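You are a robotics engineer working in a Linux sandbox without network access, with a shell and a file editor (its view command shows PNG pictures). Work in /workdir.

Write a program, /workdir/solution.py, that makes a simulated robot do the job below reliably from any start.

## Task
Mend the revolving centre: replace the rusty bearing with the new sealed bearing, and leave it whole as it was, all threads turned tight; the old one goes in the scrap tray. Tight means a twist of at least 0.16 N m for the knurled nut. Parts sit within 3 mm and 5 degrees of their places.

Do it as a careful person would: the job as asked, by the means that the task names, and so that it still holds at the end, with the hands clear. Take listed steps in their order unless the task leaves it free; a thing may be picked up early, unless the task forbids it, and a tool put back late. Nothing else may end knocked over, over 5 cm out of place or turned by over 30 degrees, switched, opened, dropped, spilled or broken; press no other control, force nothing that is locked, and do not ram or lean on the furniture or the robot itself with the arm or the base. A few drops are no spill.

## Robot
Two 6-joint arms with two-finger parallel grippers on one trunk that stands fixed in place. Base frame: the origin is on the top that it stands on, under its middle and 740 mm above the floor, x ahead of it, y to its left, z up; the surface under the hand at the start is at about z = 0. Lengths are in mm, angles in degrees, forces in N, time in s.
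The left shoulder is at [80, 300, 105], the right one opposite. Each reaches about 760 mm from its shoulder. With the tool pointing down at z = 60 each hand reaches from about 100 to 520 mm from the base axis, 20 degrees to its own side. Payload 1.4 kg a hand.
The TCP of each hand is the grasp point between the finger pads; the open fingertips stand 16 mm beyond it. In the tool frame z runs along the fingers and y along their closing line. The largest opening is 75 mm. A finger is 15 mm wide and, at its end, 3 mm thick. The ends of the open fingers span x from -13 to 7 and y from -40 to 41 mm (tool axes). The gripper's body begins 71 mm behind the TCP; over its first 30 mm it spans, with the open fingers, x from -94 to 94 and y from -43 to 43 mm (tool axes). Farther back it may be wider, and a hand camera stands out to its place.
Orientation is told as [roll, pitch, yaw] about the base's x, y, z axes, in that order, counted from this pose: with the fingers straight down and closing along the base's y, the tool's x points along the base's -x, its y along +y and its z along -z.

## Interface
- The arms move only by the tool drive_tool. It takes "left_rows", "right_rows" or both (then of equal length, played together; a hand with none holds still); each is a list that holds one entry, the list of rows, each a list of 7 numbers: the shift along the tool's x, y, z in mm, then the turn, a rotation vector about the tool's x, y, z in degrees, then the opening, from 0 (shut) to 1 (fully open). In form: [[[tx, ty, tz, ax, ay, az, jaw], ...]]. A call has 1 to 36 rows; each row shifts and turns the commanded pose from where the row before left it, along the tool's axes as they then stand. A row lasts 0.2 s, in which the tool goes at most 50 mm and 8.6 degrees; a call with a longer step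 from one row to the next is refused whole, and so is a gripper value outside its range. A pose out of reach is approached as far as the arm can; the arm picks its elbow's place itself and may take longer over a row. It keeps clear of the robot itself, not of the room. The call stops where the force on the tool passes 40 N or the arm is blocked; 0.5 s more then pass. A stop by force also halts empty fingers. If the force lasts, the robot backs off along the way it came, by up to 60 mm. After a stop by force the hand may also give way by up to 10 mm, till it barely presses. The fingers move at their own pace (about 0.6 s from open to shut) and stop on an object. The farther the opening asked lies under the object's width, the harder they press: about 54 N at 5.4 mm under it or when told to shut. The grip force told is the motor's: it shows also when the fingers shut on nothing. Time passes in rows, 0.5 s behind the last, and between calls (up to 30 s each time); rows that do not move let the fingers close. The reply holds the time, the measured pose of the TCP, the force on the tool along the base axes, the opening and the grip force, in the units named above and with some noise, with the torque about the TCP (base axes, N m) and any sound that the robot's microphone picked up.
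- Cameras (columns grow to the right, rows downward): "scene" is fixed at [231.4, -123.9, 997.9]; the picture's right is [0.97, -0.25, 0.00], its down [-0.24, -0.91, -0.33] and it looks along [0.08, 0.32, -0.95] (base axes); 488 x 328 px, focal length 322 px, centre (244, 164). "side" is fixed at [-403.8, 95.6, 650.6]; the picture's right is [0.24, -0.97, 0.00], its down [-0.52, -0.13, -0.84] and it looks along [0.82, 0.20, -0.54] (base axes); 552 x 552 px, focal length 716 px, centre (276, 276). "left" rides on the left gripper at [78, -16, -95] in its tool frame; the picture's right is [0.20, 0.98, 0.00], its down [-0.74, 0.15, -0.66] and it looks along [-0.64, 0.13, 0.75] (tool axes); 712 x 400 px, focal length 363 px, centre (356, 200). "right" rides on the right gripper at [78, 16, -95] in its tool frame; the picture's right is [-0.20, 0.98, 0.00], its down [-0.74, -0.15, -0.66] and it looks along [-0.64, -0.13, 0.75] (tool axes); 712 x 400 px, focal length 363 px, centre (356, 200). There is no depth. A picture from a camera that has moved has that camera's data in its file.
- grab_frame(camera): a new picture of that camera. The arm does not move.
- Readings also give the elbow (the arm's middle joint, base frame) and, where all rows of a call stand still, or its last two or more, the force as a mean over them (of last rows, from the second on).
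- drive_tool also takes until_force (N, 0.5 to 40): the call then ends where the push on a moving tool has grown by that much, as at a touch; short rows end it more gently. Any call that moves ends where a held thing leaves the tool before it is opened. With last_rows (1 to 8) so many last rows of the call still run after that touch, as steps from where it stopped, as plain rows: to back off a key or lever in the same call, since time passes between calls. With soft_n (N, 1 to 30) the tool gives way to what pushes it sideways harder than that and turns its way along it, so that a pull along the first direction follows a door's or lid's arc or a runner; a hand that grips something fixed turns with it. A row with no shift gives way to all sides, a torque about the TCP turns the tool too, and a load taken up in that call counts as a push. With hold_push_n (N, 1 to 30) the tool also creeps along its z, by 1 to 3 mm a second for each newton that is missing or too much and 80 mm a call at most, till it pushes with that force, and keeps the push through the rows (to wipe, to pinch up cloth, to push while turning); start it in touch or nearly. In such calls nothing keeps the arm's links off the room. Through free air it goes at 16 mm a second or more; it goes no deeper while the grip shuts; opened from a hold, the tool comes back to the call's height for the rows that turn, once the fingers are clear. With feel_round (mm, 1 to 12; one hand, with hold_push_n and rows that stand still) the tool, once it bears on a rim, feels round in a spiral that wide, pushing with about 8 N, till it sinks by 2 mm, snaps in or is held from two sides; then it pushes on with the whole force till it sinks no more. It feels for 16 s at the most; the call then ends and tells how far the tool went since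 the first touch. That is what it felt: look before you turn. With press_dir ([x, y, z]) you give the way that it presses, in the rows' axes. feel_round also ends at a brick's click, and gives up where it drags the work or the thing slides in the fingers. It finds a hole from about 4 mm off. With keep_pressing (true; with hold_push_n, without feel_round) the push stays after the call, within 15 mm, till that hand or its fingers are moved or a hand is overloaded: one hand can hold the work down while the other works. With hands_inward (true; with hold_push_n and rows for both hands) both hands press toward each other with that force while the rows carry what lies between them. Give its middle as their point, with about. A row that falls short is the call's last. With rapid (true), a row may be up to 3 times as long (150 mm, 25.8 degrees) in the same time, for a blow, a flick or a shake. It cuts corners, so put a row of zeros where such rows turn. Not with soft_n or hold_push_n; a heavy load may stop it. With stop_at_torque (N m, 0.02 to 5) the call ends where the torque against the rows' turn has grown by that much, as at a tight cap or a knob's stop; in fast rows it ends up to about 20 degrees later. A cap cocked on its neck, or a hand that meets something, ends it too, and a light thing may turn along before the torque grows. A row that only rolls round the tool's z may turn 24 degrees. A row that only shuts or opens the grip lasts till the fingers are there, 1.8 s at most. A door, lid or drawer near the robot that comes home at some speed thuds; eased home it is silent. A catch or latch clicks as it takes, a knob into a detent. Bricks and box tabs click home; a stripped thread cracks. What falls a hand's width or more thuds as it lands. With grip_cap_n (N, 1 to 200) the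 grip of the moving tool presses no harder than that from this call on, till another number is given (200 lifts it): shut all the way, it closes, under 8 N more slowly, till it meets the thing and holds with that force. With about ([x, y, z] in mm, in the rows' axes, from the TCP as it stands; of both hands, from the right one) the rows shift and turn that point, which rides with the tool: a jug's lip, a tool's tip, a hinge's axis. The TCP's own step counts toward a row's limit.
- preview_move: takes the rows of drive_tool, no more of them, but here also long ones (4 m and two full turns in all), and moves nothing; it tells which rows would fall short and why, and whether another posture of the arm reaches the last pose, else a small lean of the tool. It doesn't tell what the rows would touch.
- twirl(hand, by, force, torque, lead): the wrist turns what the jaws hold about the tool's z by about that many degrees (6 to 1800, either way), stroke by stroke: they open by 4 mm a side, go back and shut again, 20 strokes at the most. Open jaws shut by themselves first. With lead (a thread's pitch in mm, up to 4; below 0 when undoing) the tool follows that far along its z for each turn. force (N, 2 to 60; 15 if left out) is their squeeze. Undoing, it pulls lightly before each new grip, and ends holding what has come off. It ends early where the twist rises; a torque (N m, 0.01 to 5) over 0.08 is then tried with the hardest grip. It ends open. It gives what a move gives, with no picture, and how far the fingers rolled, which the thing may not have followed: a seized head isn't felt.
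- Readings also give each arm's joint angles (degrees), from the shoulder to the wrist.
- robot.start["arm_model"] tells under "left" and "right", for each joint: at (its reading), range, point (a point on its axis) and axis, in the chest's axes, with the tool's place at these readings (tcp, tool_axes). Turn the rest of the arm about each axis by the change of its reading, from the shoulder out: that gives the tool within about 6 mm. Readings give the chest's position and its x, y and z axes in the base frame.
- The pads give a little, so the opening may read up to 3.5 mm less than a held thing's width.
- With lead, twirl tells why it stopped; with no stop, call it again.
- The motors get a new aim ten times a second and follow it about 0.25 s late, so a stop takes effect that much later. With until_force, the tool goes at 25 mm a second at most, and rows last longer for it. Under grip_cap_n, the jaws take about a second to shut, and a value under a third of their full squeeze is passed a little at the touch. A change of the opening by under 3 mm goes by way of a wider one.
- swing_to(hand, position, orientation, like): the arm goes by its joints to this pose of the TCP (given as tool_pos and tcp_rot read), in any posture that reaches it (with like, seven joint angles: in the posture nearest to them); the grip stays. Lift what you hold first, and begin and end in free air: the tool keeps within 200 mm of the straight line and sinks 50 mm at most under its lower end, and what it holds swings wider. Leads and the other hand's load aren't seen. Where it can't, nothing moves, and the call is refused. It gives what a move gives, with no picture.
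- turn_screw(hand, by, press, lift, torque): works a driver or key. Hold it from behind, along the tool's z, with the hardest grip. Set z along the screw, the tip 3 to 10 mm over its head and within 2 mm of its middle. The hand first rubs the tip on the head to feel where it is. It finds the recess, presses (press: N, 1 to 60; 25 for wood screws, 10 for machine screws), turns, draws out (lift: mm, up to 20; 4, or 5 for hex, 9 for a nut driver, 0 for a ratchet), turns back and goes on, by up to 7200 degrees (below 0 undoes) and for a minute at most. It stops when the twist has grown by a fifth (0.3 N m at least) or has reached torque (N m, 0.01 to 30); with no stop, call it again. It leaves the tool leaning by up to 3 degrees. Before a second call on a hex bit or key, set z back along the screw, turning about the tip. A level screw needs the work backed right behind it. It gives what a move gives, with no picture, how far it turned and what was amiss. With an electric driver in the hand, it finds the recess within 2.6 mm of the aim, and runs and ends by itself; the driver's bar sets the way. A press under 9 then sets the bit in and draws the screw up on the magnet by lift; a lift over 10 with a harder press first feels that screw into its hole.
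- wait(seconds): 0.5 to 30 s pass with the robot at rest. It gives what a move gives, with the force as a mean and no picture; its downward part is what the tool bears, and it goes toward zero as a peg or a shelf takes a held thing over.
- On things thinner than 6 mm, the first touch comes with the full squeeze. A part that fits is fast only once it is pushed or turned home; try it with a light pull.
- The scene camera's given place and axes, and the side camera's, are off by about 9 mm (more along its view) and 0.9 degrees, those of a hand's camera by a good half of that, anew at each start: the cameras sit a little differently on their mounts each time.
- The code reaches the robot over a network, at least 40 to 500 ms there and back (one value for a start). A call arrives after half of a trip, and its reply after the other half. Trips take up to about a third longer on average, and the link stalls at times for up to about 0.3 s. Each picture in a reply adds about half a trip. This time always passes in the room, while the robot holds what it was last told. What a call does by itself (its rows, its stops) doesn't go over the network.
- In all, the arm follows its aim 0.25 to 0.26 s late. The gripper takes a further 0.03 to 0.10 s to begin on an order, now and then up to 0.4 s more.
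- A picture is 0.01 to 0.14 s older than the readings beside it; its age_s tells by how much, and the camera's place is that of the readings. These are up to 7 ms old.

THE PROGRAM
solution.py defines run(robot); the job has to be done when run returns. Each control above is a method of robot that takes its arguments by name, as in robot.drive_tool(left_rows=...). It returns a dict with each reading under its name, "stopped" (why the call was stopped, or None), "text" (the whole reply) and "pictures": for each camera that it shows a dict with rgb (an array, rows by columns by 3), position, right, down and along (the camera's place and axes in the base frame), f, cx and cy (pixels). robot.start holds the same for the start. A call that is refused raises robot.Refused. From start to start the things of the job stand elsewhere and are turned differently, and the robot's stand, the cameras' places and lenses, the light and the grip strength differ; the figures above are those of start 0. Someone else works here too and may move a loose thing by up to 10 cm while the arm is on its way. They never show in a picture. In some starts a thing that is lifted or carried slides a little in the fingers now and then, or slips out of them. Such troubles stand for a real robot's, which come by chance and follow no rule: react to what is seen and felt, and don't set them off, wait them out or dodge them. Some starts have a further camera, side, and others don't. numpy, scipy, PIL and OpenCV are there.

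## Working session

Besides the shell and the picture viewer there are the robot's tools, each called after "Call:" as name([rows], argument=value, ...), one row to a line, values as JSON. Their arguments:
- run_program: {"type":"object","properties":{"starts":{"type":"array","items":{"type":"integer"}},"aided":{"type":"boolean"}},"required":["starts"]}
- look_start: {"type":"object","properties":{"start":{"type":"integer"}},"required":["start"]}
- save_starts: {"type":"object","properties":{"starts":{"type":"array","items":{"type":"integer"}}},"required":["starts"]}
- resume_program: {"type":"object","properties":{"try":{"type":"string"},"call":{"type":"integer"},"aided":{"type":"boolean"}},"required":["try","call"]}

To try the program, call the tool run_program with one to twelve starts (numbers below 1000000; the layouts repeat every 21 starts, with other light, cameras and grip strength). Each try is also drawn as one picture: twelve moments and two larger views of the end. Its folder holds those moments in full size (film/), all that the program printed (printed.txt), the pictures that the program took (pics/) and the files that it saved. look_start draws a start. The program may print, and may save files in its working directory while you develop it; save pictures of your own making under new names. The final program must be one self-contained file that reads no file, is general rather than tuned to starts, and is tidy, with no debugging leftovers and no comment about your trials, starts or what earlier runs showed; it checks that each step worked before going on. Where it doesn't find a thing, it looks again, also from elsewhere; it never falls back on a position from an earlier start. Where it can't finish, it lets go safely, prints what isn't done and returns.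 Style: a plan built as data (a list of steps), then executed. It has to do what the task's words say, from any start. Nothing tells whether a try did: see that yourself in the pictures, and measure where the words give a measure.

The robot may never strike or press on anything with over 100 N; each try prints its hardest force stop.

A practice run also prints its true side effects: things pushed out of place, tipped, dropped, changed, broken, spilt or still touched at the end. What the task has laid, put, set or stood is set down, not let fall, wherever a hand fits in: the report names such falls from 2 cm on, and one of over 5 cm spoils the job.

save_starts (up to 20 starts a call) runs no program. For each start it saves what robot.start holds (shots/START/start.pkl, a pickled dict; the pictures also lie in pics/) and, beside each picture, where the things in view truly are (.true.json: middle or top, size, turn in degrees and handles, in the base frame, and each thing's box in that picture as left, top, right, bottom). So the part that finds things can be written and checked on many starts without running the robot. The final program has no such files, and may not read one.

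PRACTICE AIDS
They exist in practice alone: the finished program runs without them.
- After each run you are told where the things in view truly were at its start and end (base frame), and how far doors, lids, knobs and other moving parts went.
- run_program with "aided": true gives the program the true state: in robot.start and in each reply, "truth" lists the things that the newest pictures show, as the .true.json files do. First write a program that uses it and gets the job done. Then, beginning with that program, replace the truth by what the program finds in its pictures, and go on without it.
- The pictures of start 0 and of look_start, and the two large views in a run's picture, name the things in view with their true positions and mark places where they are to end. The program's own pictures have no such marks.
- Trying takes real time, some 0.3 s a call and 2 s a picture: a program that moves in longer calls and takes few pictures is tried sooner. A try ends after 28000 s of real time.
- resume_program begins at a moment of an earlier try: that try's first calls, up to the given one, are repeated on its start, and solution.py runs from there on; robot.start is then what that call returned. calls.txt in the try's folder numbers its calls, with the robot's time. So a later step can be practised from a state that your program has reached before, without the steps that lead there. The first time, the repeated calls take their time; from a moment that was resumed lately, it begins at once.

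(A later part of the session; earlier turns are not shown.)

```bash
cd /workdir && cat mk.sh && wc -l src/*.py && cat src/a_geometry.py src/d_arm.py
```

```text
#!/bin/bash
# mk.sh [extra dev files]: dev build with logging hooks; mk.sh final: clean build
cd /workdir
if [ "$1" = final ]; then cat src/*.py > solution.py; else cat src/*.py "$@" dev/hooks.py > solution.py; fi
python3 -m py_compile solution.py
   68 src/a_geometry.py
  170 src/b_shapes.py
  173 src/c_vision.py
  109 src/c_wmap.py
  259 src/d_arm.py
   91 src/e_room.py
  423 src/f_job.py
 1293 total
"""Replace the rusty bearing of the revolving centre with the sealed one.

Lengths are in mm and angles in degrees. A pose is a 4 x 4 matrix. Things are
found by fitting the edges of their known shapes to the pictures.
"""
from functools import cache
from itertools import chain

import cv2
import numpy as np
from numpy.linalg import inv, norm
from scipy.spatial import ConvexHull
from scipy.spatial.transform import Rotation

# ---------------------------------------------------------------- geometry

UP = np.array([0.0, 0.0, 1.0])
FINGERS_DOWN = np.diag([-1.0, 1.0, -1.0])


def turn(vector):
    """The rotation matrix of a rotation vector."""
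    return cv2.Rodrigues(np.radians(np.array(vector, float)))[0]


def turn_vector(axes):
    return Rotation.from_matrix(axes).as_rotvec(degrees=True)


def pose(position=(0, 0, 0), axes=np.eye(3)):
    result = np.eye(4)
    result[:3, :3], result[:3, 3] = axes, position
    return result


def standing(x, y, z=0.0, yaw=0.0):
    return pose((x, y, z), turn((0, 0, yaw)))


def shifted(start, shift):
    return pose(shift) @ start


def carry(by, points):
    return np.asarray(points, float) @ by[:3, :3].T + by[:3, 3]


def heading(vector):
    return np.degrees(np.arctan2(vector[1], vector[0]))


def wrapped(angle):
    return (angle + 180) % 360 - 180


def apart(one, other):
    """The level distance between two poses."""
    return norm(one[:2, 3] - other[:2, 3])


def ramp(values, none, full):
    return np.clip((values - none) / (full - none), 0, 1)


def angle_between(a, b):
    return np.degrees(np.arctan2(norm(np.cross(a, b)), np.dot(a, b)))


# --------------------------------------------------------------------- arm

FULL_OPENING = 75.0
GRASP = pose((0, 0, 19), FINGERS_DOWN)  # a well held part, in the tool frame


class Setback(Exception):
    """A step didn't work."""


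def over(where, z, yaw, grasp=GRASP):
    """The tool's pose when it holds a part upright over the place, its bottom at z."""
    return standing(*where[:2, 3], z, yaw) @ inv(grasp)


def partway(start, end, share):
    swing = turn_vector(end[:3, :3] @ start[:3, :3].T)
    return pose(start[:3, 3] + share * (end[:3, 3] - start[:3, 3]), turn(share * swing) @ start[:3, :3])


class Kinematics:
    """The arm's joints, by the model that the robot gives."""

    def __init__(self, model, chest):
        self.at, self.limits = np.array(model["at"]), np.array(model["range"]).T
        self.points, self.axes = np.add(model["point"], chest), np.array(model["axis"])
        axes = Rotation.from_matrix(np.transpose(model["tool_axes"])).as_matrix()
        self.tool = pose(np.add(model["tcp"], chest), axes)
        self.root = self.points[0, :2]

    def forward(self, joints):
        """The tool's pose, its change with each joint, and a point on each joint."""
        moved, points, axes = np.eye(4), [], []
        for point, axis, angle in zip(self.points, self.axes, joints - self.at):
            points.append(carry(moved, point))
            axes.append(moved[:3, :3] @ axis)
            turned = turn(axis * angle)
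            moved = moved @ pose(point - turned @ point, turned)
        tool, points = moved @ self.tool, np.array(points)
        return tool, np.c_[np.radians(np.cross(axes, tool[:3, 3] - points)), axes].T, points

    def inverse(self, goal):
        """The joint angles, limits aside, that put the tool there; None if it is too far."""
        joints = self.at.copy()
        joints[0] = heading(goal[:2, 3] - self.root) * self.axes[0, 2]
        for _ in range(25):
            tool, change, _ = self.forward(joints)
            miss = np.r_[goal[:3, 3] - tool[:3, 3], turn_vector(goal[:3, :3] @ tool[:3, :3].T)]
            if np.abs(miss).max() < 0.02:
                return joints
            step = np.linalg.lstsq(change, miss, rcond=1e-4)[0]
            joints += step * min(1, 25 / np.abs(step).max())
        return None

    def leeway(self, joints):
        """How far the joints are from their limits."""
        if joints is None:
            return -np.inf
        return np.minimum(joints - self.limits[0], self.limits[1] - joints)[self.axes.any(axis=1)].min()


class Lean:
    """How the hand's true tilt (about x and y) and height differ from the readings.

    It is learnt from the pictures, as offsets of the joints plus a part that
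    changes smoothly from place to place, plus the joints' play.
    """
    OFFSETS = np.array([1.5, 1.5, 0.0, 1.5, 3.0, 3.0, 3.0])
    SMOOTH, EXTENT, PLAY = np.array([0.6, 0.6, 2.0]), 120.0, np.array([0.3, 0.3, 0.8])

    def __init__(self, kinematics):
        self.kinematics = kinematics
        self.postures, self.values, self.covariance = [], np.zeros(0), np.zeros((0, 0))

    def posture(self, joints):
        tool, change, _ = self.kinematics.forward(joints)
        return tool[:3, 3], change[[3, 4, 2]] * self.OFFSETS

    def shared(self, one, others):
        blocks = [one[1] @ other[1].T
                  + np.diag(self.SMOOTH ** 2) * np.exp(-0.5 * (norm(one[0] - other[0]) / self.EXTENT) ** 2)
                  for other in others]
        return np.hstack([np.zeros((3, 0))] + blocks)

    def expect(self, joints):
        """The mean and covariance of the difference at these joint angles."""
        here = self.posture(joints)
        shared = self.shared(here, self.postures)
        gain = np.linalg.solve(self.covariance, shared.T).T
        return gain @ self.values, self.shared(here, [here]) - gain @ shared.T + np.diag(self.PLAY ** 2)

    def learn(self, joints, value, doubt):
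        here = self.posture(joints)
        shared = self.shared(here, self.postures)
        own = self.shared(here, [here]) + np.diag(self.PLAY ** 2) + doubt
        self.covariance = np.block([[self.covariance, shared.T], [shared, own]])
        self.postures.append(here)
        self.values = np.r_[self.values, value]

    @staticmethod
    def applied(tool, lean):
        return pose(tool[:3, 3] + lean[2] * UP, turn((lean[0], lean[1], 0)) @ tool[:3, :3])


class Arm:
    """One arm with its gripper and camera. Goals are true poses; aims are poses as the arm reads them."""
    WIGGLE = np.array([1.6, -2.0, 0.0, 2.6, -1.6, 1.4, 0.0])
    GRIP_FORCE = 38

    def __init__(self, robot, side):
        self.robot, self.side, self.reply = robot, side, robot.start
        self.kinematics = Kinematics(robot.start["arm_model"][side], robot.start["chest position"])
        self.root = standing(*self.kinematics.root)
        self.lean = Lean(self.kinematics)
        self.aim, self.opening = self.read_pose, FULL_OPENING
        self.mount, self.calibrated = inv(self.read_pose) @ View(robot.start["pictures"][side]).pose, False

    def reading(self, name):
        return np.array(self.reply[f"{self.side}_{name}"], float)

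    @property
    def read_pose(self):
        axes = Rotation.from_euler("xyz", self.reading("tcp_rot"), degrees=True).as_matrix()
        return pose(self.reading("tool_pos"), axes @ FINGERS_DOWN)

    @property
    def joints(self):
        return self.reading("joint angles")

    @property
    def width(self):
        return float(self.reading("grip_width"))

    @property
    def tool(self):
        return Lean.applied(self.read_pose, self.lean.expect(self.joints)[0])

    @property
    def yaw(self):
        return heading(self.tool[:3, 1]) - 90

    def azimuth(self, where):
        return heading(where[:3, 3] - self.root[:3, 3])

    def aim_for(self, goal):
        """The aim for a goal, with the fingers leaning outward if the joints need that."""
        tip, across = (goal @ GRASP)[:3, 3], turn(self.azimuth(goal) * UP)[:, 1]
        for tilt in np.r_[0:10, 10:61:2]:
            leaned = pose(tip, turn(-tilt * across)) @ shifted(goal, -tip)
            joints = self.kinematics.inverse(leaned)
            if joints is not None:
                aim = Lean.applied(leaned, -self.lean.expect(joints)[0])
                if self.kinematics.leeway(self.kinematics.inverse(aim)) > 2:
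                    return aim
        raise Setback("the place is out of reach")

    def way(self, goals, pace):
        """Aims that lead through the goals, at most `pace` apart."""
        aims = [self.aim]
        for goal in goals:
            start, end = aims[-1], self.aim_for(goal)
            step = inv(start) @ end
            count = int(max(norm(step[:3, 3]) / pace, norm(turn_vector(step[:3, :3])) / 8)) + 1
            aims += [partway(start, end, row / count) for row in range(1, count + 1)]
        return aims[1:]

    def wiggled(self, aims, sizes):
        """The aims with all joints swinging to and fro, which frees them of their friction."""
        change = self.kinematics.forward(self.joints)[1] @ self.WIGGLE
        swings = np.outer(sizes * (-1) ** np.arange(len(aims)), change)
        return [pose(aim[:3, 3] + swing[:3], turn(swing[3:]) @ aim[:3, :3]) for aim, swing in zip(aims, swings)]

    def follow(self, aims, **options):
        """Drive through the aims, a row each."""
        for first in range(0, len(aims), 36):
            chunk = aims[first:first + 36]
            steps = [inv(start) @ end for start, end in zip([self.aim] + chunk, chunk)]
            rows = [np.r_[step[:3, 3], turn_vector(step[:3, :3]), self.opening / FULL_OPENING].tolist()
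                    for step in steps]
            self.reply = self.robot.drive_tool(**{f"{self.side}_rows": [rows]}, **options)
            self.aim = self.read_pose if self.reply["stopped"] else chunk[-1]
            if self.reply["stopped"]:
                raise Setback(self.reply["stopped"])

    def move(self, *goals, pace=20):
        self.follow(self.way(goals, pace))

    def ease(self, goal, pace=1.5):
        """Creep to the goal with a slight wiggle, which keeps the hand on its line."""
        aims = self.way([goal], pace)
        self.follow(self.wiggled(aims, 0.45) + aims[-1:])

    def settle(self, goal, tolerance):
        """Move to the goal in free air, and trim the command till the hand rests there."""
        aim = self.aim_for(goal)
        for trial in range(4):
            miss = norm((self.read_pose @ GRASP - aim @ GRASP)[:3, 3] * (1, 1, 0.6))
            if trial:
                self.aim = partway(aim, self.read_pose, 0.5 + 0.5 * ramp(miss, 1, 4))
            if miss < tolerance and norm(turn_vector((inv(aim) @ self.read_pose)[:3, :3])) < 3 or trial == 3:
                return
            self.follow(self.way([goal], 15) + self.wiggled([aim] * 14, np.linspace(1, 0.3, 14)) + [aim])

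    def open(self, opening):
        """Stop pushing and open the fingers."""
        self.follow([partway(self.aim, self.read_pose, row / 3) for row in (1, 2, 3)])
        self.opening = min(opening, FULL_OPENING)
        self.follow([self.aim] * 3)

    def shut(self):
        self.opening = 0
        self.follow([self.aim] * 4, grip_cap_n=self.GRIP_FORCE)

    def grips(self, part):
        return self.opening == 0 and -3.5 < self.width - 2 * part.radius < 2

    def view(self):
        view = View(self.robot.grab_frame(camera=self.side)["pictures"][self.side])
        if not self.calibrated:
            self.calibrate(view)
        view.pose = self.tool @ self.mount
        view.blockers = [(Fingers(self.width), inv(self.mount))]
        return view

    def calibrate(self, view):
        """Find how the camera sits on the hand, from the open fingers in its picture."""
        fit = view.find(Fingers(self.width),
                        lambda guess: inv(self.mount @ pose(guess[:3] * (3.5, 3.5, 7), turn(0.4 * guess[3:]))),
                        np.outer(np.linspace(-4, 4, 41), np.eye(6)[2]), 45, kept=8)
        if fit.score > 0.6:
            self.mount, self.calibrated = inv(fit.pose), True

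    def sight(self, view, shape, expected, doubt, height=0.0):
        """The pose of a thing that stands near the expected one, truest at that height on it, or None.

        It also teaches the lean, and sets the view's pose by the thing.
        """
        read, (lean, covariance) = self.read_pose, self.lean.expect(self.joints)
        spread = np.linalg.cholesky(covariance)

        def thing(guess):
            return shifted(expected @ standing(0, 0, 0, 4 * guess[5]), (*doubt * guess[3:5], 0))

        def place(guess):
            return inv(Lean.applied(read, lean + spread @ guess[:3]) @ self.mount) @ thing(guess)

        count = int(6 * doubt + 6 * spread[2, 2])
        fit = view.find(shape, place, scattered(count, np.ones(6)), int(15 + 3 * doubt), 3 + count // 25)
        if fit.score < 0.5 or norm(fit.guess[:3]) > 6:
            return None
        after = inv(inv(fit.information + np.eye(6))[:3, :3])
        alone = inv(after - 0.999 * np.eye(3))
        self.lean.learn(self.joints, lean + spread @ alone @ after @ fit.guess[:3], spread @ alone @ spread.T)
        found = thing(fit.guess)
        found[:2, 3] = carry(self.tool @ self.mount @ fit.pose, height * UP)[:2]
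        view.pose = found @ inv(fit.pose)
        return found
```

```bash
cd /workdir && cat src/e_room.py && cat dev/hooks.py dev/sub.py
```

```text
# -------------------------------------------------------------------- room

TRAVEL = 136.0  # a carried part's bottom is this high


def hand_points():
    """Points that fill the open fingers, the gripper's body and the camera, in the tool frame."""
    points = np.mgrid[-90:100:12, -88:89:12.5, -104:17:12].reshape(3, -1).T
    x, y, z = np.abs(points + (45, 0, 88)).T
    return points[Fingers(FULL_OPENING).holds(points, 2) | (z < 20) & ((x < 46) | (y < 30))]


@cache
def enclosing_planes(thing):
    """Planes that touch the thing's bulk at its faces, edges and corners."""
    slants = [turn(yaw * UP) @ turn((0, tilt, 0))[:, 2] for yaw in range(0, 360, 45) for tilt in (0, 45, 90)]
    normals = np.unique(np.vstack([ConvexHull(thing.bulk).equations[:, :3], slants]).round(3), axis=0)
    return np.c_[normals, -(thing.bulk @ normals.T).max(axis=0)]


class Room:
    """Where the things were last seen, and how much room they leave."""
    HAND = hand_points()
    TRUNK = Round([(0, 52), (45, 52)], [(0, 0)], []), Round([(0, 22), (900, 22)], [(0, 0)], [])
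    SHOULDER = Round([(0, 58), (150, 58)], [(0, 0)], [])

    def __init__(self, arms):
        self.places, self.taken = {}, []
        self.fixed = [(part, pose()) for part in self.TRUNK] + [(self.SHOULDER, arm.root) for arm in arms]

    def gaps(self, points, but=None):
        """How far each point is from the nearest thing."""
        gaps = []
        for thing, where in self.fixed + list(self.places.items()):
            if thing is not but:
                planes = enclosing_planes(thing) @ inv(where)
                gaps.append((points @ planes[:, :3].T + planes[:, 3]).max(axis=-1))
        return np.min(gaps, axis=0)

    def clearance(self, arm, goals, but=None):
        """The least gap that the hand and wrist leave at these goals."""
        try:
            aims = [arm.aim_for(goal) for goal in goals]
        except Setback:
            return -np.inf
        hands, wrists = [], []
        for aim in aims:
            joints = arm.kinematics.inverse(aim)
            hands.append(carry(Lean.applied(aim, arm.lean.expect(joints)[0]), self.HAND))
            wrists.append(arm.kinematics.forward(joints)[2][4:6])
        return min(self.gaps(np.vstack(hands), but).min(), self.gaps(np.vstack(wrists)).min() - 55)

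    def best_yaw(self, arm, where, but):
        """The yaw at which the hand has most room on its way down to the place."""
        def merit(turned):
            goals = [over(where, z, arm.azimuth(where) + turned) for z in np.linspace(where[2, 3], TRAVEL, 4)]
            return min(self.clearance(arm, goals, but), 28) - 0.03 * abs(turned)

        turned = max(range(-90, 91, 15), key=merit)
        if merit(turned) < -3:
            raise Setback("there is no room for the hand")
        return arm.azimuth(where) + turned

    def route(self, arm, where, yaw):
        """Goals at travel height from the hand to the place, bent toward the shoulder if need be."""
        start = arm.tool @ GRASP
        shares = np.linspace(0, 1, int(apart(start, where) / 40) + 4)
        turns = [wrapped(arm.yaw - arm.azimuth(start)), wrapped(yaw - arm.azimuth(where))]
        nearest = min(150, apart(start, arm.root), apart(where, arm.root))
        for bend in (0, 40, 100, 200, -60):
            goals = []
            for share in shares:
                point = partway(start, where, share)
                reach = max(apart(point, arm.root) - bend * np.sin(np.pi * share), nearest)
                point = arm.root @ standing(0, 0, 0, arm.azimuth(point)) @ standing(reach, 0)
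                goals.append(over(point, TRAVEL, arm.azimuth(point) + np.interp(share, (0, 1), turns)))
            if self.clearance(arm, goals) > min(5, self.clearance(arm, goals[:1]) - 3):
                return goals
        raise Setback("there is no free way")

    def free_spot(self, arms):
        """A place on the table near the centre that has room round it and that these arms reach."""
        spots = np.mgrid[120:500:15, -600:600:15, 5:6].reshape(3, -1).T
        merit = np.minimum(self.gaps(spots), 85) - 0.1 * norm(spots - self.places[FOOT][:3, 3], axis=1)
        for arm in arms:
            merit -= 2 * np.maximum(np.abs(norm(spots - arm.root[:3, 3], axis=1) - 280) - 90, 0)
        for where in self.taken:
            merit -= np.maximum(100 - norm(spots - where[:3, 3], axis=1), 0)
        return standing(*spots[merit.argmax(), :2])



# ---- dev hooks
import pickle as _pk,os as _os,sys as _sys,time as _time
np.set_printoptions(precision=1,suppress=True,linewidth=200)
_LOG=[];_N=[0];_R=[None]
def _name(shape):
    if isinstance(shape,Stack): return '+'.join(_name(s) for s,_ in shape.layers)
    return next((k for k,v in globals().items() if v is shape),type(shape).__name__)
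def _stack(skip=('follow','move','call','attempt','run','_find','_sight','<module>')):
    f=_sys._getframe(2);n=[]
    while f and f.f_code.co_name!='attempt':
        if f.f_code.co_name not in skip and f.f_code.co_name[0]!='_': n.append(f.f_code.co_name)
        f=f.f_back
    return n
_vi=View.__init__
def _init(s,p):
    _vi(s,p);_N[0]+=1;s.n=_N[0];s.pic=p;s.call=_R[0].n if _R[0] else 0
    _os.makedirs('v',exist_ok=True);cv2.imwrite(f'v/{s.n}.png',np.ascontiguousarray(s.pic['rgb'][...,::-1]))
View.__init__=_init
_vf=View.find
def _find(s,shape,place,*a,**k):
    f=_vf(s,shape,place,*a,**k);by=_stack()
    pack=lambda x:('F',x.half*2) if isinstance(x,Fingers) else ('S',[(pack(a),z) for a,z in x.layers]) if isinstance(x,Stack) else ('N',_name(x))
    if 'candidates' in by: return f
    _LOG.append(dict(n=s.n,by=by,pic={k:v for k,v in s.pic.items() if k!='rgb'},cam=s.pose,name=_name(shape),shape=pack(shape),pose=f.pose,score=f.score,guess=f.guess,info=f.information,blockers=[(pack(a),T) for a,T in s.blockers],**getattr(s,'extra',{})))
    x=''
    if by[0]=='view': H=s.extra['mount']@f.pose;x=f'held {H[:3,3]} {turn_vector(H[:3,:3]@FINGERS_DOWN)}'
    if by[0]=='see': x=f'z {(s.pose@f.pose)[2,3]:.1f}'
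    print(f'    fit#{len(_LOG)-1} v{s.n} {by[0]} {_name(shape)} {f.score:.2f} g',f.guess,x)
    return f
View.find=_find
_av=Arm.view
def _view(s,*a,**k):
    v=_av(s,*a,**k);v.extra=dict(read=s.read_pose,joints=s.joints,mount=s.mount,side=s.side,width=s.width);return v
Arm.view=_view
_as=Arm.sight
def _sight(s,*a,**k):
    T=_as(s,*a,**k);print('    sight',None if T is None else T[:3,3],'grasp at',(s.tool@GRASP)[:3,3],'lean',s.lean.expect(s.joints)[0]);return T
Arm.sight=_sight
def _show(r):
    if isinstance(r,np.ndarray) and r.shape==(4,4): return f'{r[:3,3]}@{heading(r[:3,0]):.0f}'+(f'/{angle_between(r[:3,2],UP):.0f}' if r[2,2]<.99 else '')
    if isinstance(r,(list,tuple)): return '('+' '.join(_show(x) for x in r[:3])+')'
    return f'{r:.2f}' if isinstance(r,float) else str(r)
def _trace(cls,name):
    g=getattr(cls,name)
    def _f(s,*a,**k):
        r=g(s,*a,**k);print('   ',name,f'v{s.view.n}' if cls is Overview else '',_name(a[0]) if a and name=='candidates' else '',_show(r));return r
    setattr(cls,name,_f)
for _c,_n in((Overview,'candidates'),(Overview,'tray'),(Overview,'leaflet'),(Overview,'bare'),(Room,'best_yaw'),(Room,'free_spot'),(Job,'held_offset')):
    if hasattr(_c,_n): _trace(_c,_n)
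class _Robot:
    def __init__(s,r): s.r=r;s.start=r.start;s.Refused=r.Refused;s.n=0;_R[0]=s;s.last={}
    def __getattr__(s,name):
        def call(**k):
            s.n+=1;r=getattr(s.r,name)(**k)
            if name in('grab_frame','preview_move'):
                for t in r.get('truth') or []:
                    if 'centre' in t and s.last.get(t['name'])!=(key:=(t['centre'],t['tilt'],t['yaw'])): s.last[t['name']]=key;print('      TRUE',t['name'],*key)
                return r
            h=k.get('hand','right' if 'right_rows' in k else 'left');rows=k.pop(h+'_rows',[[]])[0];k.pop('hand',0)
            extra={a:str(b)[:110] for a,b in r.items() if not a.startswith('stopped in') and a not in('text','t','truth','pictures','chest position','chest axes') and not a.startswith(('left_','right_')) and 'joints allow' not in a and b}
            print(f'  c{s.n} t{r["t"]:.0f} {h[0]} {"<".join(_stack()[:2])} {len(rows)}',np.array(r[h+'_tool_pos']),np.array(r[h+'_tcp_rot']),'F',np.array(r[h+'_ft_force']),'Tz',r[h+'_wrist_torque'][2],'w',r[h+'_grip_width'],r[h+'_grasp_force'],extra or '')
            return r
        return call
_run=run
def run(robot):
    t=_time.process_time()
    try: _run(_Robot(robot))
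    finally:
        _pk.dump(_LOG,open('fits.pkl','wb'));print('cpu',round(_time.process_time()-t),'views',_N[0]);print('\n'*2500)
def sub(f,a,b):
    f=f if f.startswith('/') else __import__('glob').glob(f'/workdir/src/{f}*.py')[0]
    s=open(f).read();assert s.count(a)==1,(f,a,s.count(a));open(f,'w').write(s.replace(a,b))
```

```bash
cd /workdir && cat src/f_job.py
```

```text
# --------------------------------------------------------------------- job

SEATS = {RUSTY: 58.0, SEALED: 58.0, CONE: 59.5, NUT: 99.6}  # the height of each part's bottom on the spindle
WHOLE = Stack((FOOT, 0), (CONE, SEATS[CONE]), (NUT, SEATS[NUT]))
THREAD_START, PITCH = 107.3, 1.25
TIGHT = 0.24  # N m beyond the free-running twist, well over the 0.16 asked for
TRIES = 6


class Job:
    """The steps of the repair. One arm moves at a time, while the other waits aside."""

    def __init__(self, robot):
        self.robot = robot
        self.arms = [Arm(robot, side) for side in ("left", "right")]
        self.room = Room(self.arms)
        self.places = self.room.places
        self.held, self.grasp = None, GRASP
        self.scene_shift, self.twists = np.zeros(3), []

    # Moving about

    @property
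    def height(self):
        """The height of the held part's bottom, or of where it would be."""
        return (self.arm.tool @ self.grasp)[2, 3]

    def nearest_arm(self, where):
        return min(self.arms, key=lambda arm: apart(arm.root, where))

    def use(self, arm):
        if arm is not self.arm:
            self.withdraw()
            self.arm = arm

    def rise(self):
        here, yaw, goal = self.arm.tool @ GRASP, self.arm.yaw, TRAVEL
        for _ in range(4):
            if self.height > TRAVEL - 10:
                return
            self.arm.move(over(here, goal, yaw), pace=12)
            goal += min(TRAVEL - self.height, 12)
        raise Setback("the hand doesn't come up")

    def travel(self, where, yaw):
        self.rise()
        if not self.held:
            self.arm.opening = FULL_OPENING
        self.arm.move(*self.room.route(self.arm, where, yaw), pace=25)

    def withdraw(self):
        azimuth = 80 * np.sign(self.arm.root[1, 3])
        self.travel(self.arm.root @ standing(0, 0, 0, azimuth) @ standing(200, 0), azimuth)

    def recover(self):
        """After a setback, let go of what isn't carried and note a part that was lost."""
        if self.held and not self.arm.grips(self.held):
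            self.places[self.held] = self.grounded(self.arm.tool @ GRASP)
            self.held, self.grasp = None, GRASP
        if not self.held and self.arm.opening == 0 and self.arm.width > 5:
            self.arm.open(self.arm.width + 20)

    # Looking

    def view(self):
        """A picture from the hand, which also tells how a held part sits in the fingers."""
        view = self.arm.view()
        if self.held:
            def place(guess):
                slide = pose(guess[:3] * (2.5, 0.7, 2.5) + 10 * UP, turn((guess[3], 5 * guess[4], 0)))
                return inv(self.arm.mount) @ slide @ shifted(GRASP, -10 * UP)

            fit = view.find(self.held, place, scattered(24, (1, 1, 1, 1, 2)), 25)
            if not self.arm.grips(self.held):
                raise Setback("the part has left the fingers")
            if fit.score > 0.4:
                self.grasp = self.arm.mount @ fit.pose
            view.blockers.append((self.held, inv(self.arm.mount) @ self.grasp))
        return view

    def look_at(self, where, yaw, back=45):
        self.travel(standing(*where[:2, 3], 0, yaw) @ standing(-back, 0), yaw)
        return self.view()

    def fixed_view(self, camera):
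        view = View(self.robot.grab_frame(camera=camera)["pictures"][camera])
        view.pose = shifted(view.pose, self.scene_shift * (camera == "scene"))
        return view

    def overviews(self):
        """Ever more looks at the table: from the fixed cameras, then from each hand."""
        self.withdraw()
        for camera in ("scene", "side"):
            if camera in self.robot.start["pictures"]:
                yield Overview(self.fixed_view(camera))
        for arm in [self.arm] if self.held else self.arms:
            for azimuth in range(-70, 71, 35):
                self.use(arm)
                where = arm.root @ standing(0, 0, 0, azimuth) @ standing(170, 0)
                if self.room.clearance(arm, [over(where, TRAVEL, azimuth)]) > 20:
                    yield Overview(self.look_at(where, azimuth, 0))

    def in_tray(self, where):
        return TRAY in self.places and (np.abs((inv(self.places[TRAY]) @ where)[:2, 3]) < TRAY.HALF - 8).all()

    def grounded(self, where):
        return standing(*where[:2, 3], TRAY.FLOOR * self.in_tray(where))

    def mounted(self, part):
        return part in self.places and self.places[part][2, 3] > SEATS[part] - 5

    def see_centre(self, view, but=None):
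        """Measure the centre's place anew."""
        parts = [(part, SEATS[part]) for part in SEATS if self.mounted(part) and part is not but]
        for doubt in (2, 8):
            found = self.arm.sight(view, Stack((FOOT, 0), (SPINDLE, 0), *parts), self.places[FOOT], doubt,
                                   min(self.height, SPINDLE.height))
            if found is not None:
                self.places[FOOT] = self.places[SPINDLE] = found
                return found
        raise Setback("the centre isn't seen")

    def see(self, part, view, doubt):
        """Measure the part's place anew, near where it is thought to be."""
        if self.mounted(part):
            z = self.places[part][2, 3]
            view.blockers.append((part, inv(view.pose) @ shifted(self.places[FOOT], z * UP)))
            centre = self.see_centre(view, but=part)
            view.blockers.pop()
            heights = np.r_[0, np.arange(SEATS[part], SPINDLE.height + 1, 1.5) - z]
            fit = view.find(part, lambda guess: inv(view.pose) @ centre @ pose(z * UP + guess * (0.4, 0.4, 20)),
                            np.outer(heights / 20, UP), 2)
            found = view.pose @ fit.pose if fit.score > 0.45 and norm(fit.guess) < 6 else None
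        else:
            found = self.arm.sight(view, part, self.places[part], doubt)
        if found is None:
            del self.places[part]
            raise Setback("the part isn't where it was")
        self.places[part] = found

    def held_offset(self):
        """Where the held part's bottom is, counted from the foot of the centre."""
        view = self.view()
        centre = self.see_centre(view)
        return (view.pose @ inv(self.arm.mount) @ self.grasp - centre)[:3, 3]

    def leads(self, part):
        """The places at which the part may be, the likeliest first."""
        if part in self.places:
            yield self.places[part]
        yield shifted(self.places[FOOT], SEATS[part] * UP)
        for overview in self.overviews():
            for merit, where in overview.candidates(part, part)[:3]:
                if merit > 0.2 and self.room.gaps(where[:3, 3] + 5 * UP, TRAY) > -10:
                    yield self.grounded(where)

    def locate(self, part):
        """Find the part, and bring a hand that reaches it over it. Gives the hand's yaw."""
        worker = self.nearest_arm(self.places[FOOT])
        for lead in self.leads(part):
            self.places.pop(part, None)
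            self.use(worker if apart(lead, worker.root) < 430 else self.nearest_arm(lead))
            try:
                self.places[part] = lead
                yaw = self.arm.azimuth(lead) if self.mounted(part) else self.room.best_yaw(self.arm, lead, part)
                self.see(part, self.look_at(lead, yaw, 20 if self.mounted(part) else 45), 15)
                return yaw
            except Setback as setback:
                print(f"Looking further: {setback}.")
                self.places.pop(part, None)
        raise Setback("the part isn't found")

    def locate_tray(self):
        """Look at the tray from close by, till it is seen where it was expected."""
        overviews = self.overviews()
        for _ in range(10):
            expected = self.places.pop(TRAY, None)
            if expected is not None:
                overview = Overview(self.look_at(expected, self.arm.azimuth(expected), 70))
            elif (overview := next(overviews, None)) is None:
                break
            if (found := overview.tray()) is not None:
                self.places[TRAY] = found
                if expected is not None and apart(found, expected) < 20:
                    return found
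        raise Setback("the tray isn't found")

    # Handling

    def close_on(self, part, yaw, lifts):
        """Come down to the part, looking at it from each of these heights over it, and grip it."""
        for lift in lifts:
            self.arm.settle(over(self.places[part], self.places[part][2, 3] + lift, yaw), 2.5 + lift / 10)
            self.see(part, self.view(), 2 + lift / 10)
        self.arm.settle(over(self.places[part], self.places[part][2, 3], yaw), 1.3)
        self.arm.shut()
        if not self.arm.grips(part):
            raise Setback("the fingers missed the part")

    def take(self, part):
        """Get the part into the hand that works on the centre, wherever it is."""
        worker = self.nearest_arm(self.places[FOOT])
        while self.held is not part or self.arm is not worker:
            if self.held:
                self.park()
            yaw = self.locate(part)
            where = self.places[part]
            if self.mounted(part):
                self.travel(where, yaw)
                if part is NUT:
                    self.unscrew()
                else:
                    self.close_on(part, yaw, (35, 0))
                self.held, where = part, self.places.pop(part)
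                self.arm.ease(over(where, TRAVEL, self.arm.yaw), pace=2.5)
            else:
                yaw = self.room.best_yaw(self.arm, where, part)
                self.travel(where, yaw)
                self.close_on(part, yaw, (55, 20, 0))
                self.held = part
                del self.places[part]
            self.rise()

    def lower(self, where, z, yaw):
        """Ease the held part down till it rests, which it should at z."""
        level = self.height
        while level > z - 25:
            before, level = self.height, level - 6
            self.arm.ease(over(where, level, yaw, self.grasp))
            if before - self.height < 2 and self.height - level > 7:
                return
        raise Setback("the part finds no rest")

    def let_go(self, where):
        part, self.held, self.grasp = self.held, None, GRASP
        self.places[part] = where
        self.arm.open(2 * part.radius + 20)
        self.see(part, self.view(), 4)

    def set_down(self, where, on=None):
        yaw = self.room.best_yaw(self.arm, where, on)
        self.travel(where, yaw)
        self.arm.move(over(where, where[2, 3] + 40, yaw), pace=15)
        self.view()
        self.arm.move(over(where, where[2, 3] + 12, yaw, self.grasp), pace=6)
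        self.lower(where, where[2, 3], yaw)
        if self.height > where[2, 3] + 12:
            raise Setback("something lies under the part")
        self.let_go(standing(*(self.arm.tool @ self.grasp)[:2, 3], where[2, 3]))

    def park(self):
        """Set the held part down on a bare spot of the table."""
        for _ in range(5):
            spot = self.room.free_spot({self.arm, self.nearest_arm(self.places[FOOT])})
            if Overview(self.look_at(spot, self.arm.azimuth(spot))).bare(spot):
                return self.set_down(spot)
            self.room.taken.append(spot)
        raise Setback("no bare spot is found")

    # The nut

    def swing(self, z, way, start=-90, end=90):
        """Turn the hand about the spindle, along the thread if it grips: way 1 undoes, way -1 tightens."""
        centre, climb = self.places[FOOT], PITCH / 360 * (self.arm.opening == 0)
        self.arm.move(*[over(centre, z + way * (angle + 90) * climb, self.arm.azimuth(centre) + way * angle, self.grasp)
                        for angle in np.r_[start + 30:end:30, end]])

    def strokes(self, way):
        """Grip the nut again and again for half a turn that way. Gives its height each time."""
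        yaw = self.arm.azimuth(self.places[FOOT]) - 90 * way
        self.travel(self.places[FOOT], yaw)
        self.close_on(NUT, yaw, (18, 0))
        for _ in range(22):
            z = self.places[NUT][2, 3]
            yield z
            self.arm.open(2 * NUT.radius + 20)
            self.swing(z + 1, -way)
            self.close_on(NUT, yaw, (0,))
        raise Setback("the nut doesn't follow its thread")

    def unscrew(self):
        for z in self.strokes(1):
            self.swing(z, 1)
            if z > THREAD_START - 2:
                before = self.height
                self.arm.ease(over(self.places[FOOT], before + 12, self.arm.yaw))
                if self.height > before + 4:
                    return

    def tighten(self):
        """Run the nut down in steps, shorter near its seat, till the twist has risen twice running."""
        self.mount(NUT)
        for z in self.strokes(-1):
            angle, felt = -90, 0
            while angle < 90 or felt:
                step = 3 if felt else 10 if z < SEATS[NUT] + 1.3 else 30
                self.swing(z, -1, angle, angle + step)
                self.twists.append(self.arm.reading("wrist_torque")[2])
                angle += step
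                felt = felt + 1 if self.twists[-1] - np.median(self.twists) > TIGHT else 0
                if felt == 2:
                    return self.arm.open(2 * NUT.radius + 20)

    # Steps

    def survey(self):
        """Take both arms out of the way, find the centre, and note what else stands on the table."""
        self.note_things(Overview(View(self.robot.start["pictures"]["scene"])))
        for self.arm in self.arms:
            self.withdraw()
        scene = Overview(self.fixed_view("scene"))
        self.note_things(scene)
        for overview in chain([scene], self.overviews()):
            for merit, lead in overview.candidates(FOOT, WHOLE, range(-90, 90, 15), 24)[:2]:
                if merit > 0.3 and self.room.gaps(lead[:3, 3] + 5 * UP) > 0 and self.find_centre(lead):
                    if overview is scene:
                        self.scene_shift = self.places[FOOT][:3, 3] - lead[:3, 3]
                        scene.view.pose = shifted(scene.view.pose, self.scene_shift)
                        self.note_things(scene)
                    return
        raise Setback("the centre isn't found")

    def note_things(self, overview):
        bearings = [where for merit, where in overview.candidates(SEALED, SEALED) if merit > 0.25]
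        found = {LEAFLET: overview.leaflet(), TRAY: overview.tray(), SEALED: next(iter(bearings), None)}
        self.places.update({thing: where for thing, where in found.items() if where is not None})

    def find_centre(self, where):
        self.use(self.nearest_arm(where))
        for back, doubt in ((45, 20), (20, 5)):
            where = self.arm.sight(self.look_at(where, self.arm.azimuth(where), back), WHOLE, where, doubt)
            if where is None:
                return False
        self.places.update({part: shifted(where, SEATS.get(part, 0) * UP) for part in (FOOT, SPINDLE, RUSTY, CONE, NUT)})
        return True

    def lay_aside(self, part):
        self.take(part)
        self.park()

    def scrap(self, part):
        self.take(part)
        self.set_down(shifted(self.locate_tray(), TRAY.FLOOR * UP), TRAY)
        self.locate_tray()
        if not self.in_tray(self.places[part]):
            raise Setback("the part lies beside the tray")

    def mount(self, part):
        """Put the part on the spindle: on its seat, or the nut on the start of its thread."""
        rest = THREAD_START if part is NUT else SEATS[part]
        if self.held and angle_between(self.grasp[:3, 2], GRASP[:3, 2]) > 8:
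            self.park()
        if not self.held:
            self.locate(part)
            if self.mounted(part) and self.places[part][2, 3] < rest + 1.5:
                return
        self.take(part)
        yaw = self.arm.azimuth(self.places[FOOT]) + 90 * (part is NUT)
        self.travel(self.places[FOOT], yaw)
        self.held_offset()
        if angle_between(self.grasp[:3, 2], GRASP[:3, 2]) > 8:
            raise Setback("the part sits askew in the fingers")
        for _ in range(4):
            self.arm.settle(over(self.places[FOOT], SPINDLE.height + 6, yaw, self.grasp), 1.0)
            if norm(self.held_offset()[:2]) < 1:
                break
        self.lower(self.places[FOOT], rest, yaw)
        if self.held_offset()[2] > rest + 1.5:
            self.arm.ease(over(self.places[FOOT], TRAVEL, yaw, self.grasp), pace=2.5)
            raise Setback("the part catches on the spindle")
        if part is NUT:
            self.swing(rest - 5, -1)
        self.let_go(shifted(self.places[FOOT], rest * UP))
        if self.places[part][2, 3] > rest + 1.5:
            raise Setback("the part stands proud")

    def inspect(self):
        view = self.look_at(self.places[FOOT], self.arm.azimuth(self.places[FOOT]), 20)
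        self.see(NUT, view, 2)
        if abs(self.places[NUT][2, 3] - SEATS[NUT]) > 1.5:
            raise Setback("the nut isn't on its seat")

    def give_up(self):
        if self.held:
            self.park()
        self.withdraw()


PLAN = [
    ("find the revolving centre", Job.survey),
    ("unscrew the nut and lay it aside", Job.lay_aside, NUT),
    ("lift the cone head off and lay it aside", Job.lay_aside, CONE),
    ("put the rusty bearing in the scrap tray", Job.scrap, RUSTY),
    ("fit the sealed bearing", Job.mount, SEALED),
    ("put the cone head back", Job.mount, CONE),
    ("put the nut on its thread", Job.mount, NUT),
    ("turn the nut tight", Job.tighten),
    ("check the mended centre", Job.inspect),
    ("take the hand away", Job.withdraw),
]


def attempt(job, name, action, *arguments):
    """Do a step, anew after each setback. Tells whether it worked."""
    for _ in range(TRIES):
        try:
            job.recover()
            action(job, *arguments)
            print(f"Done: {name}.")
            return True
        except (Setback, job.robot.Refused) as setback:
            print(f"Setback in '{name}': {setback}.")
    return False


def run(robot):
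    job = Job(robot)
    for index, step in enumerate(PLAN):
        if not attempt(job, *step):
            attempt(job, "let go safely", Job.give_up)
            print("Not done: " + "; ".join(name for name, *_ in PLAN[index:]) + ".")
            return
```

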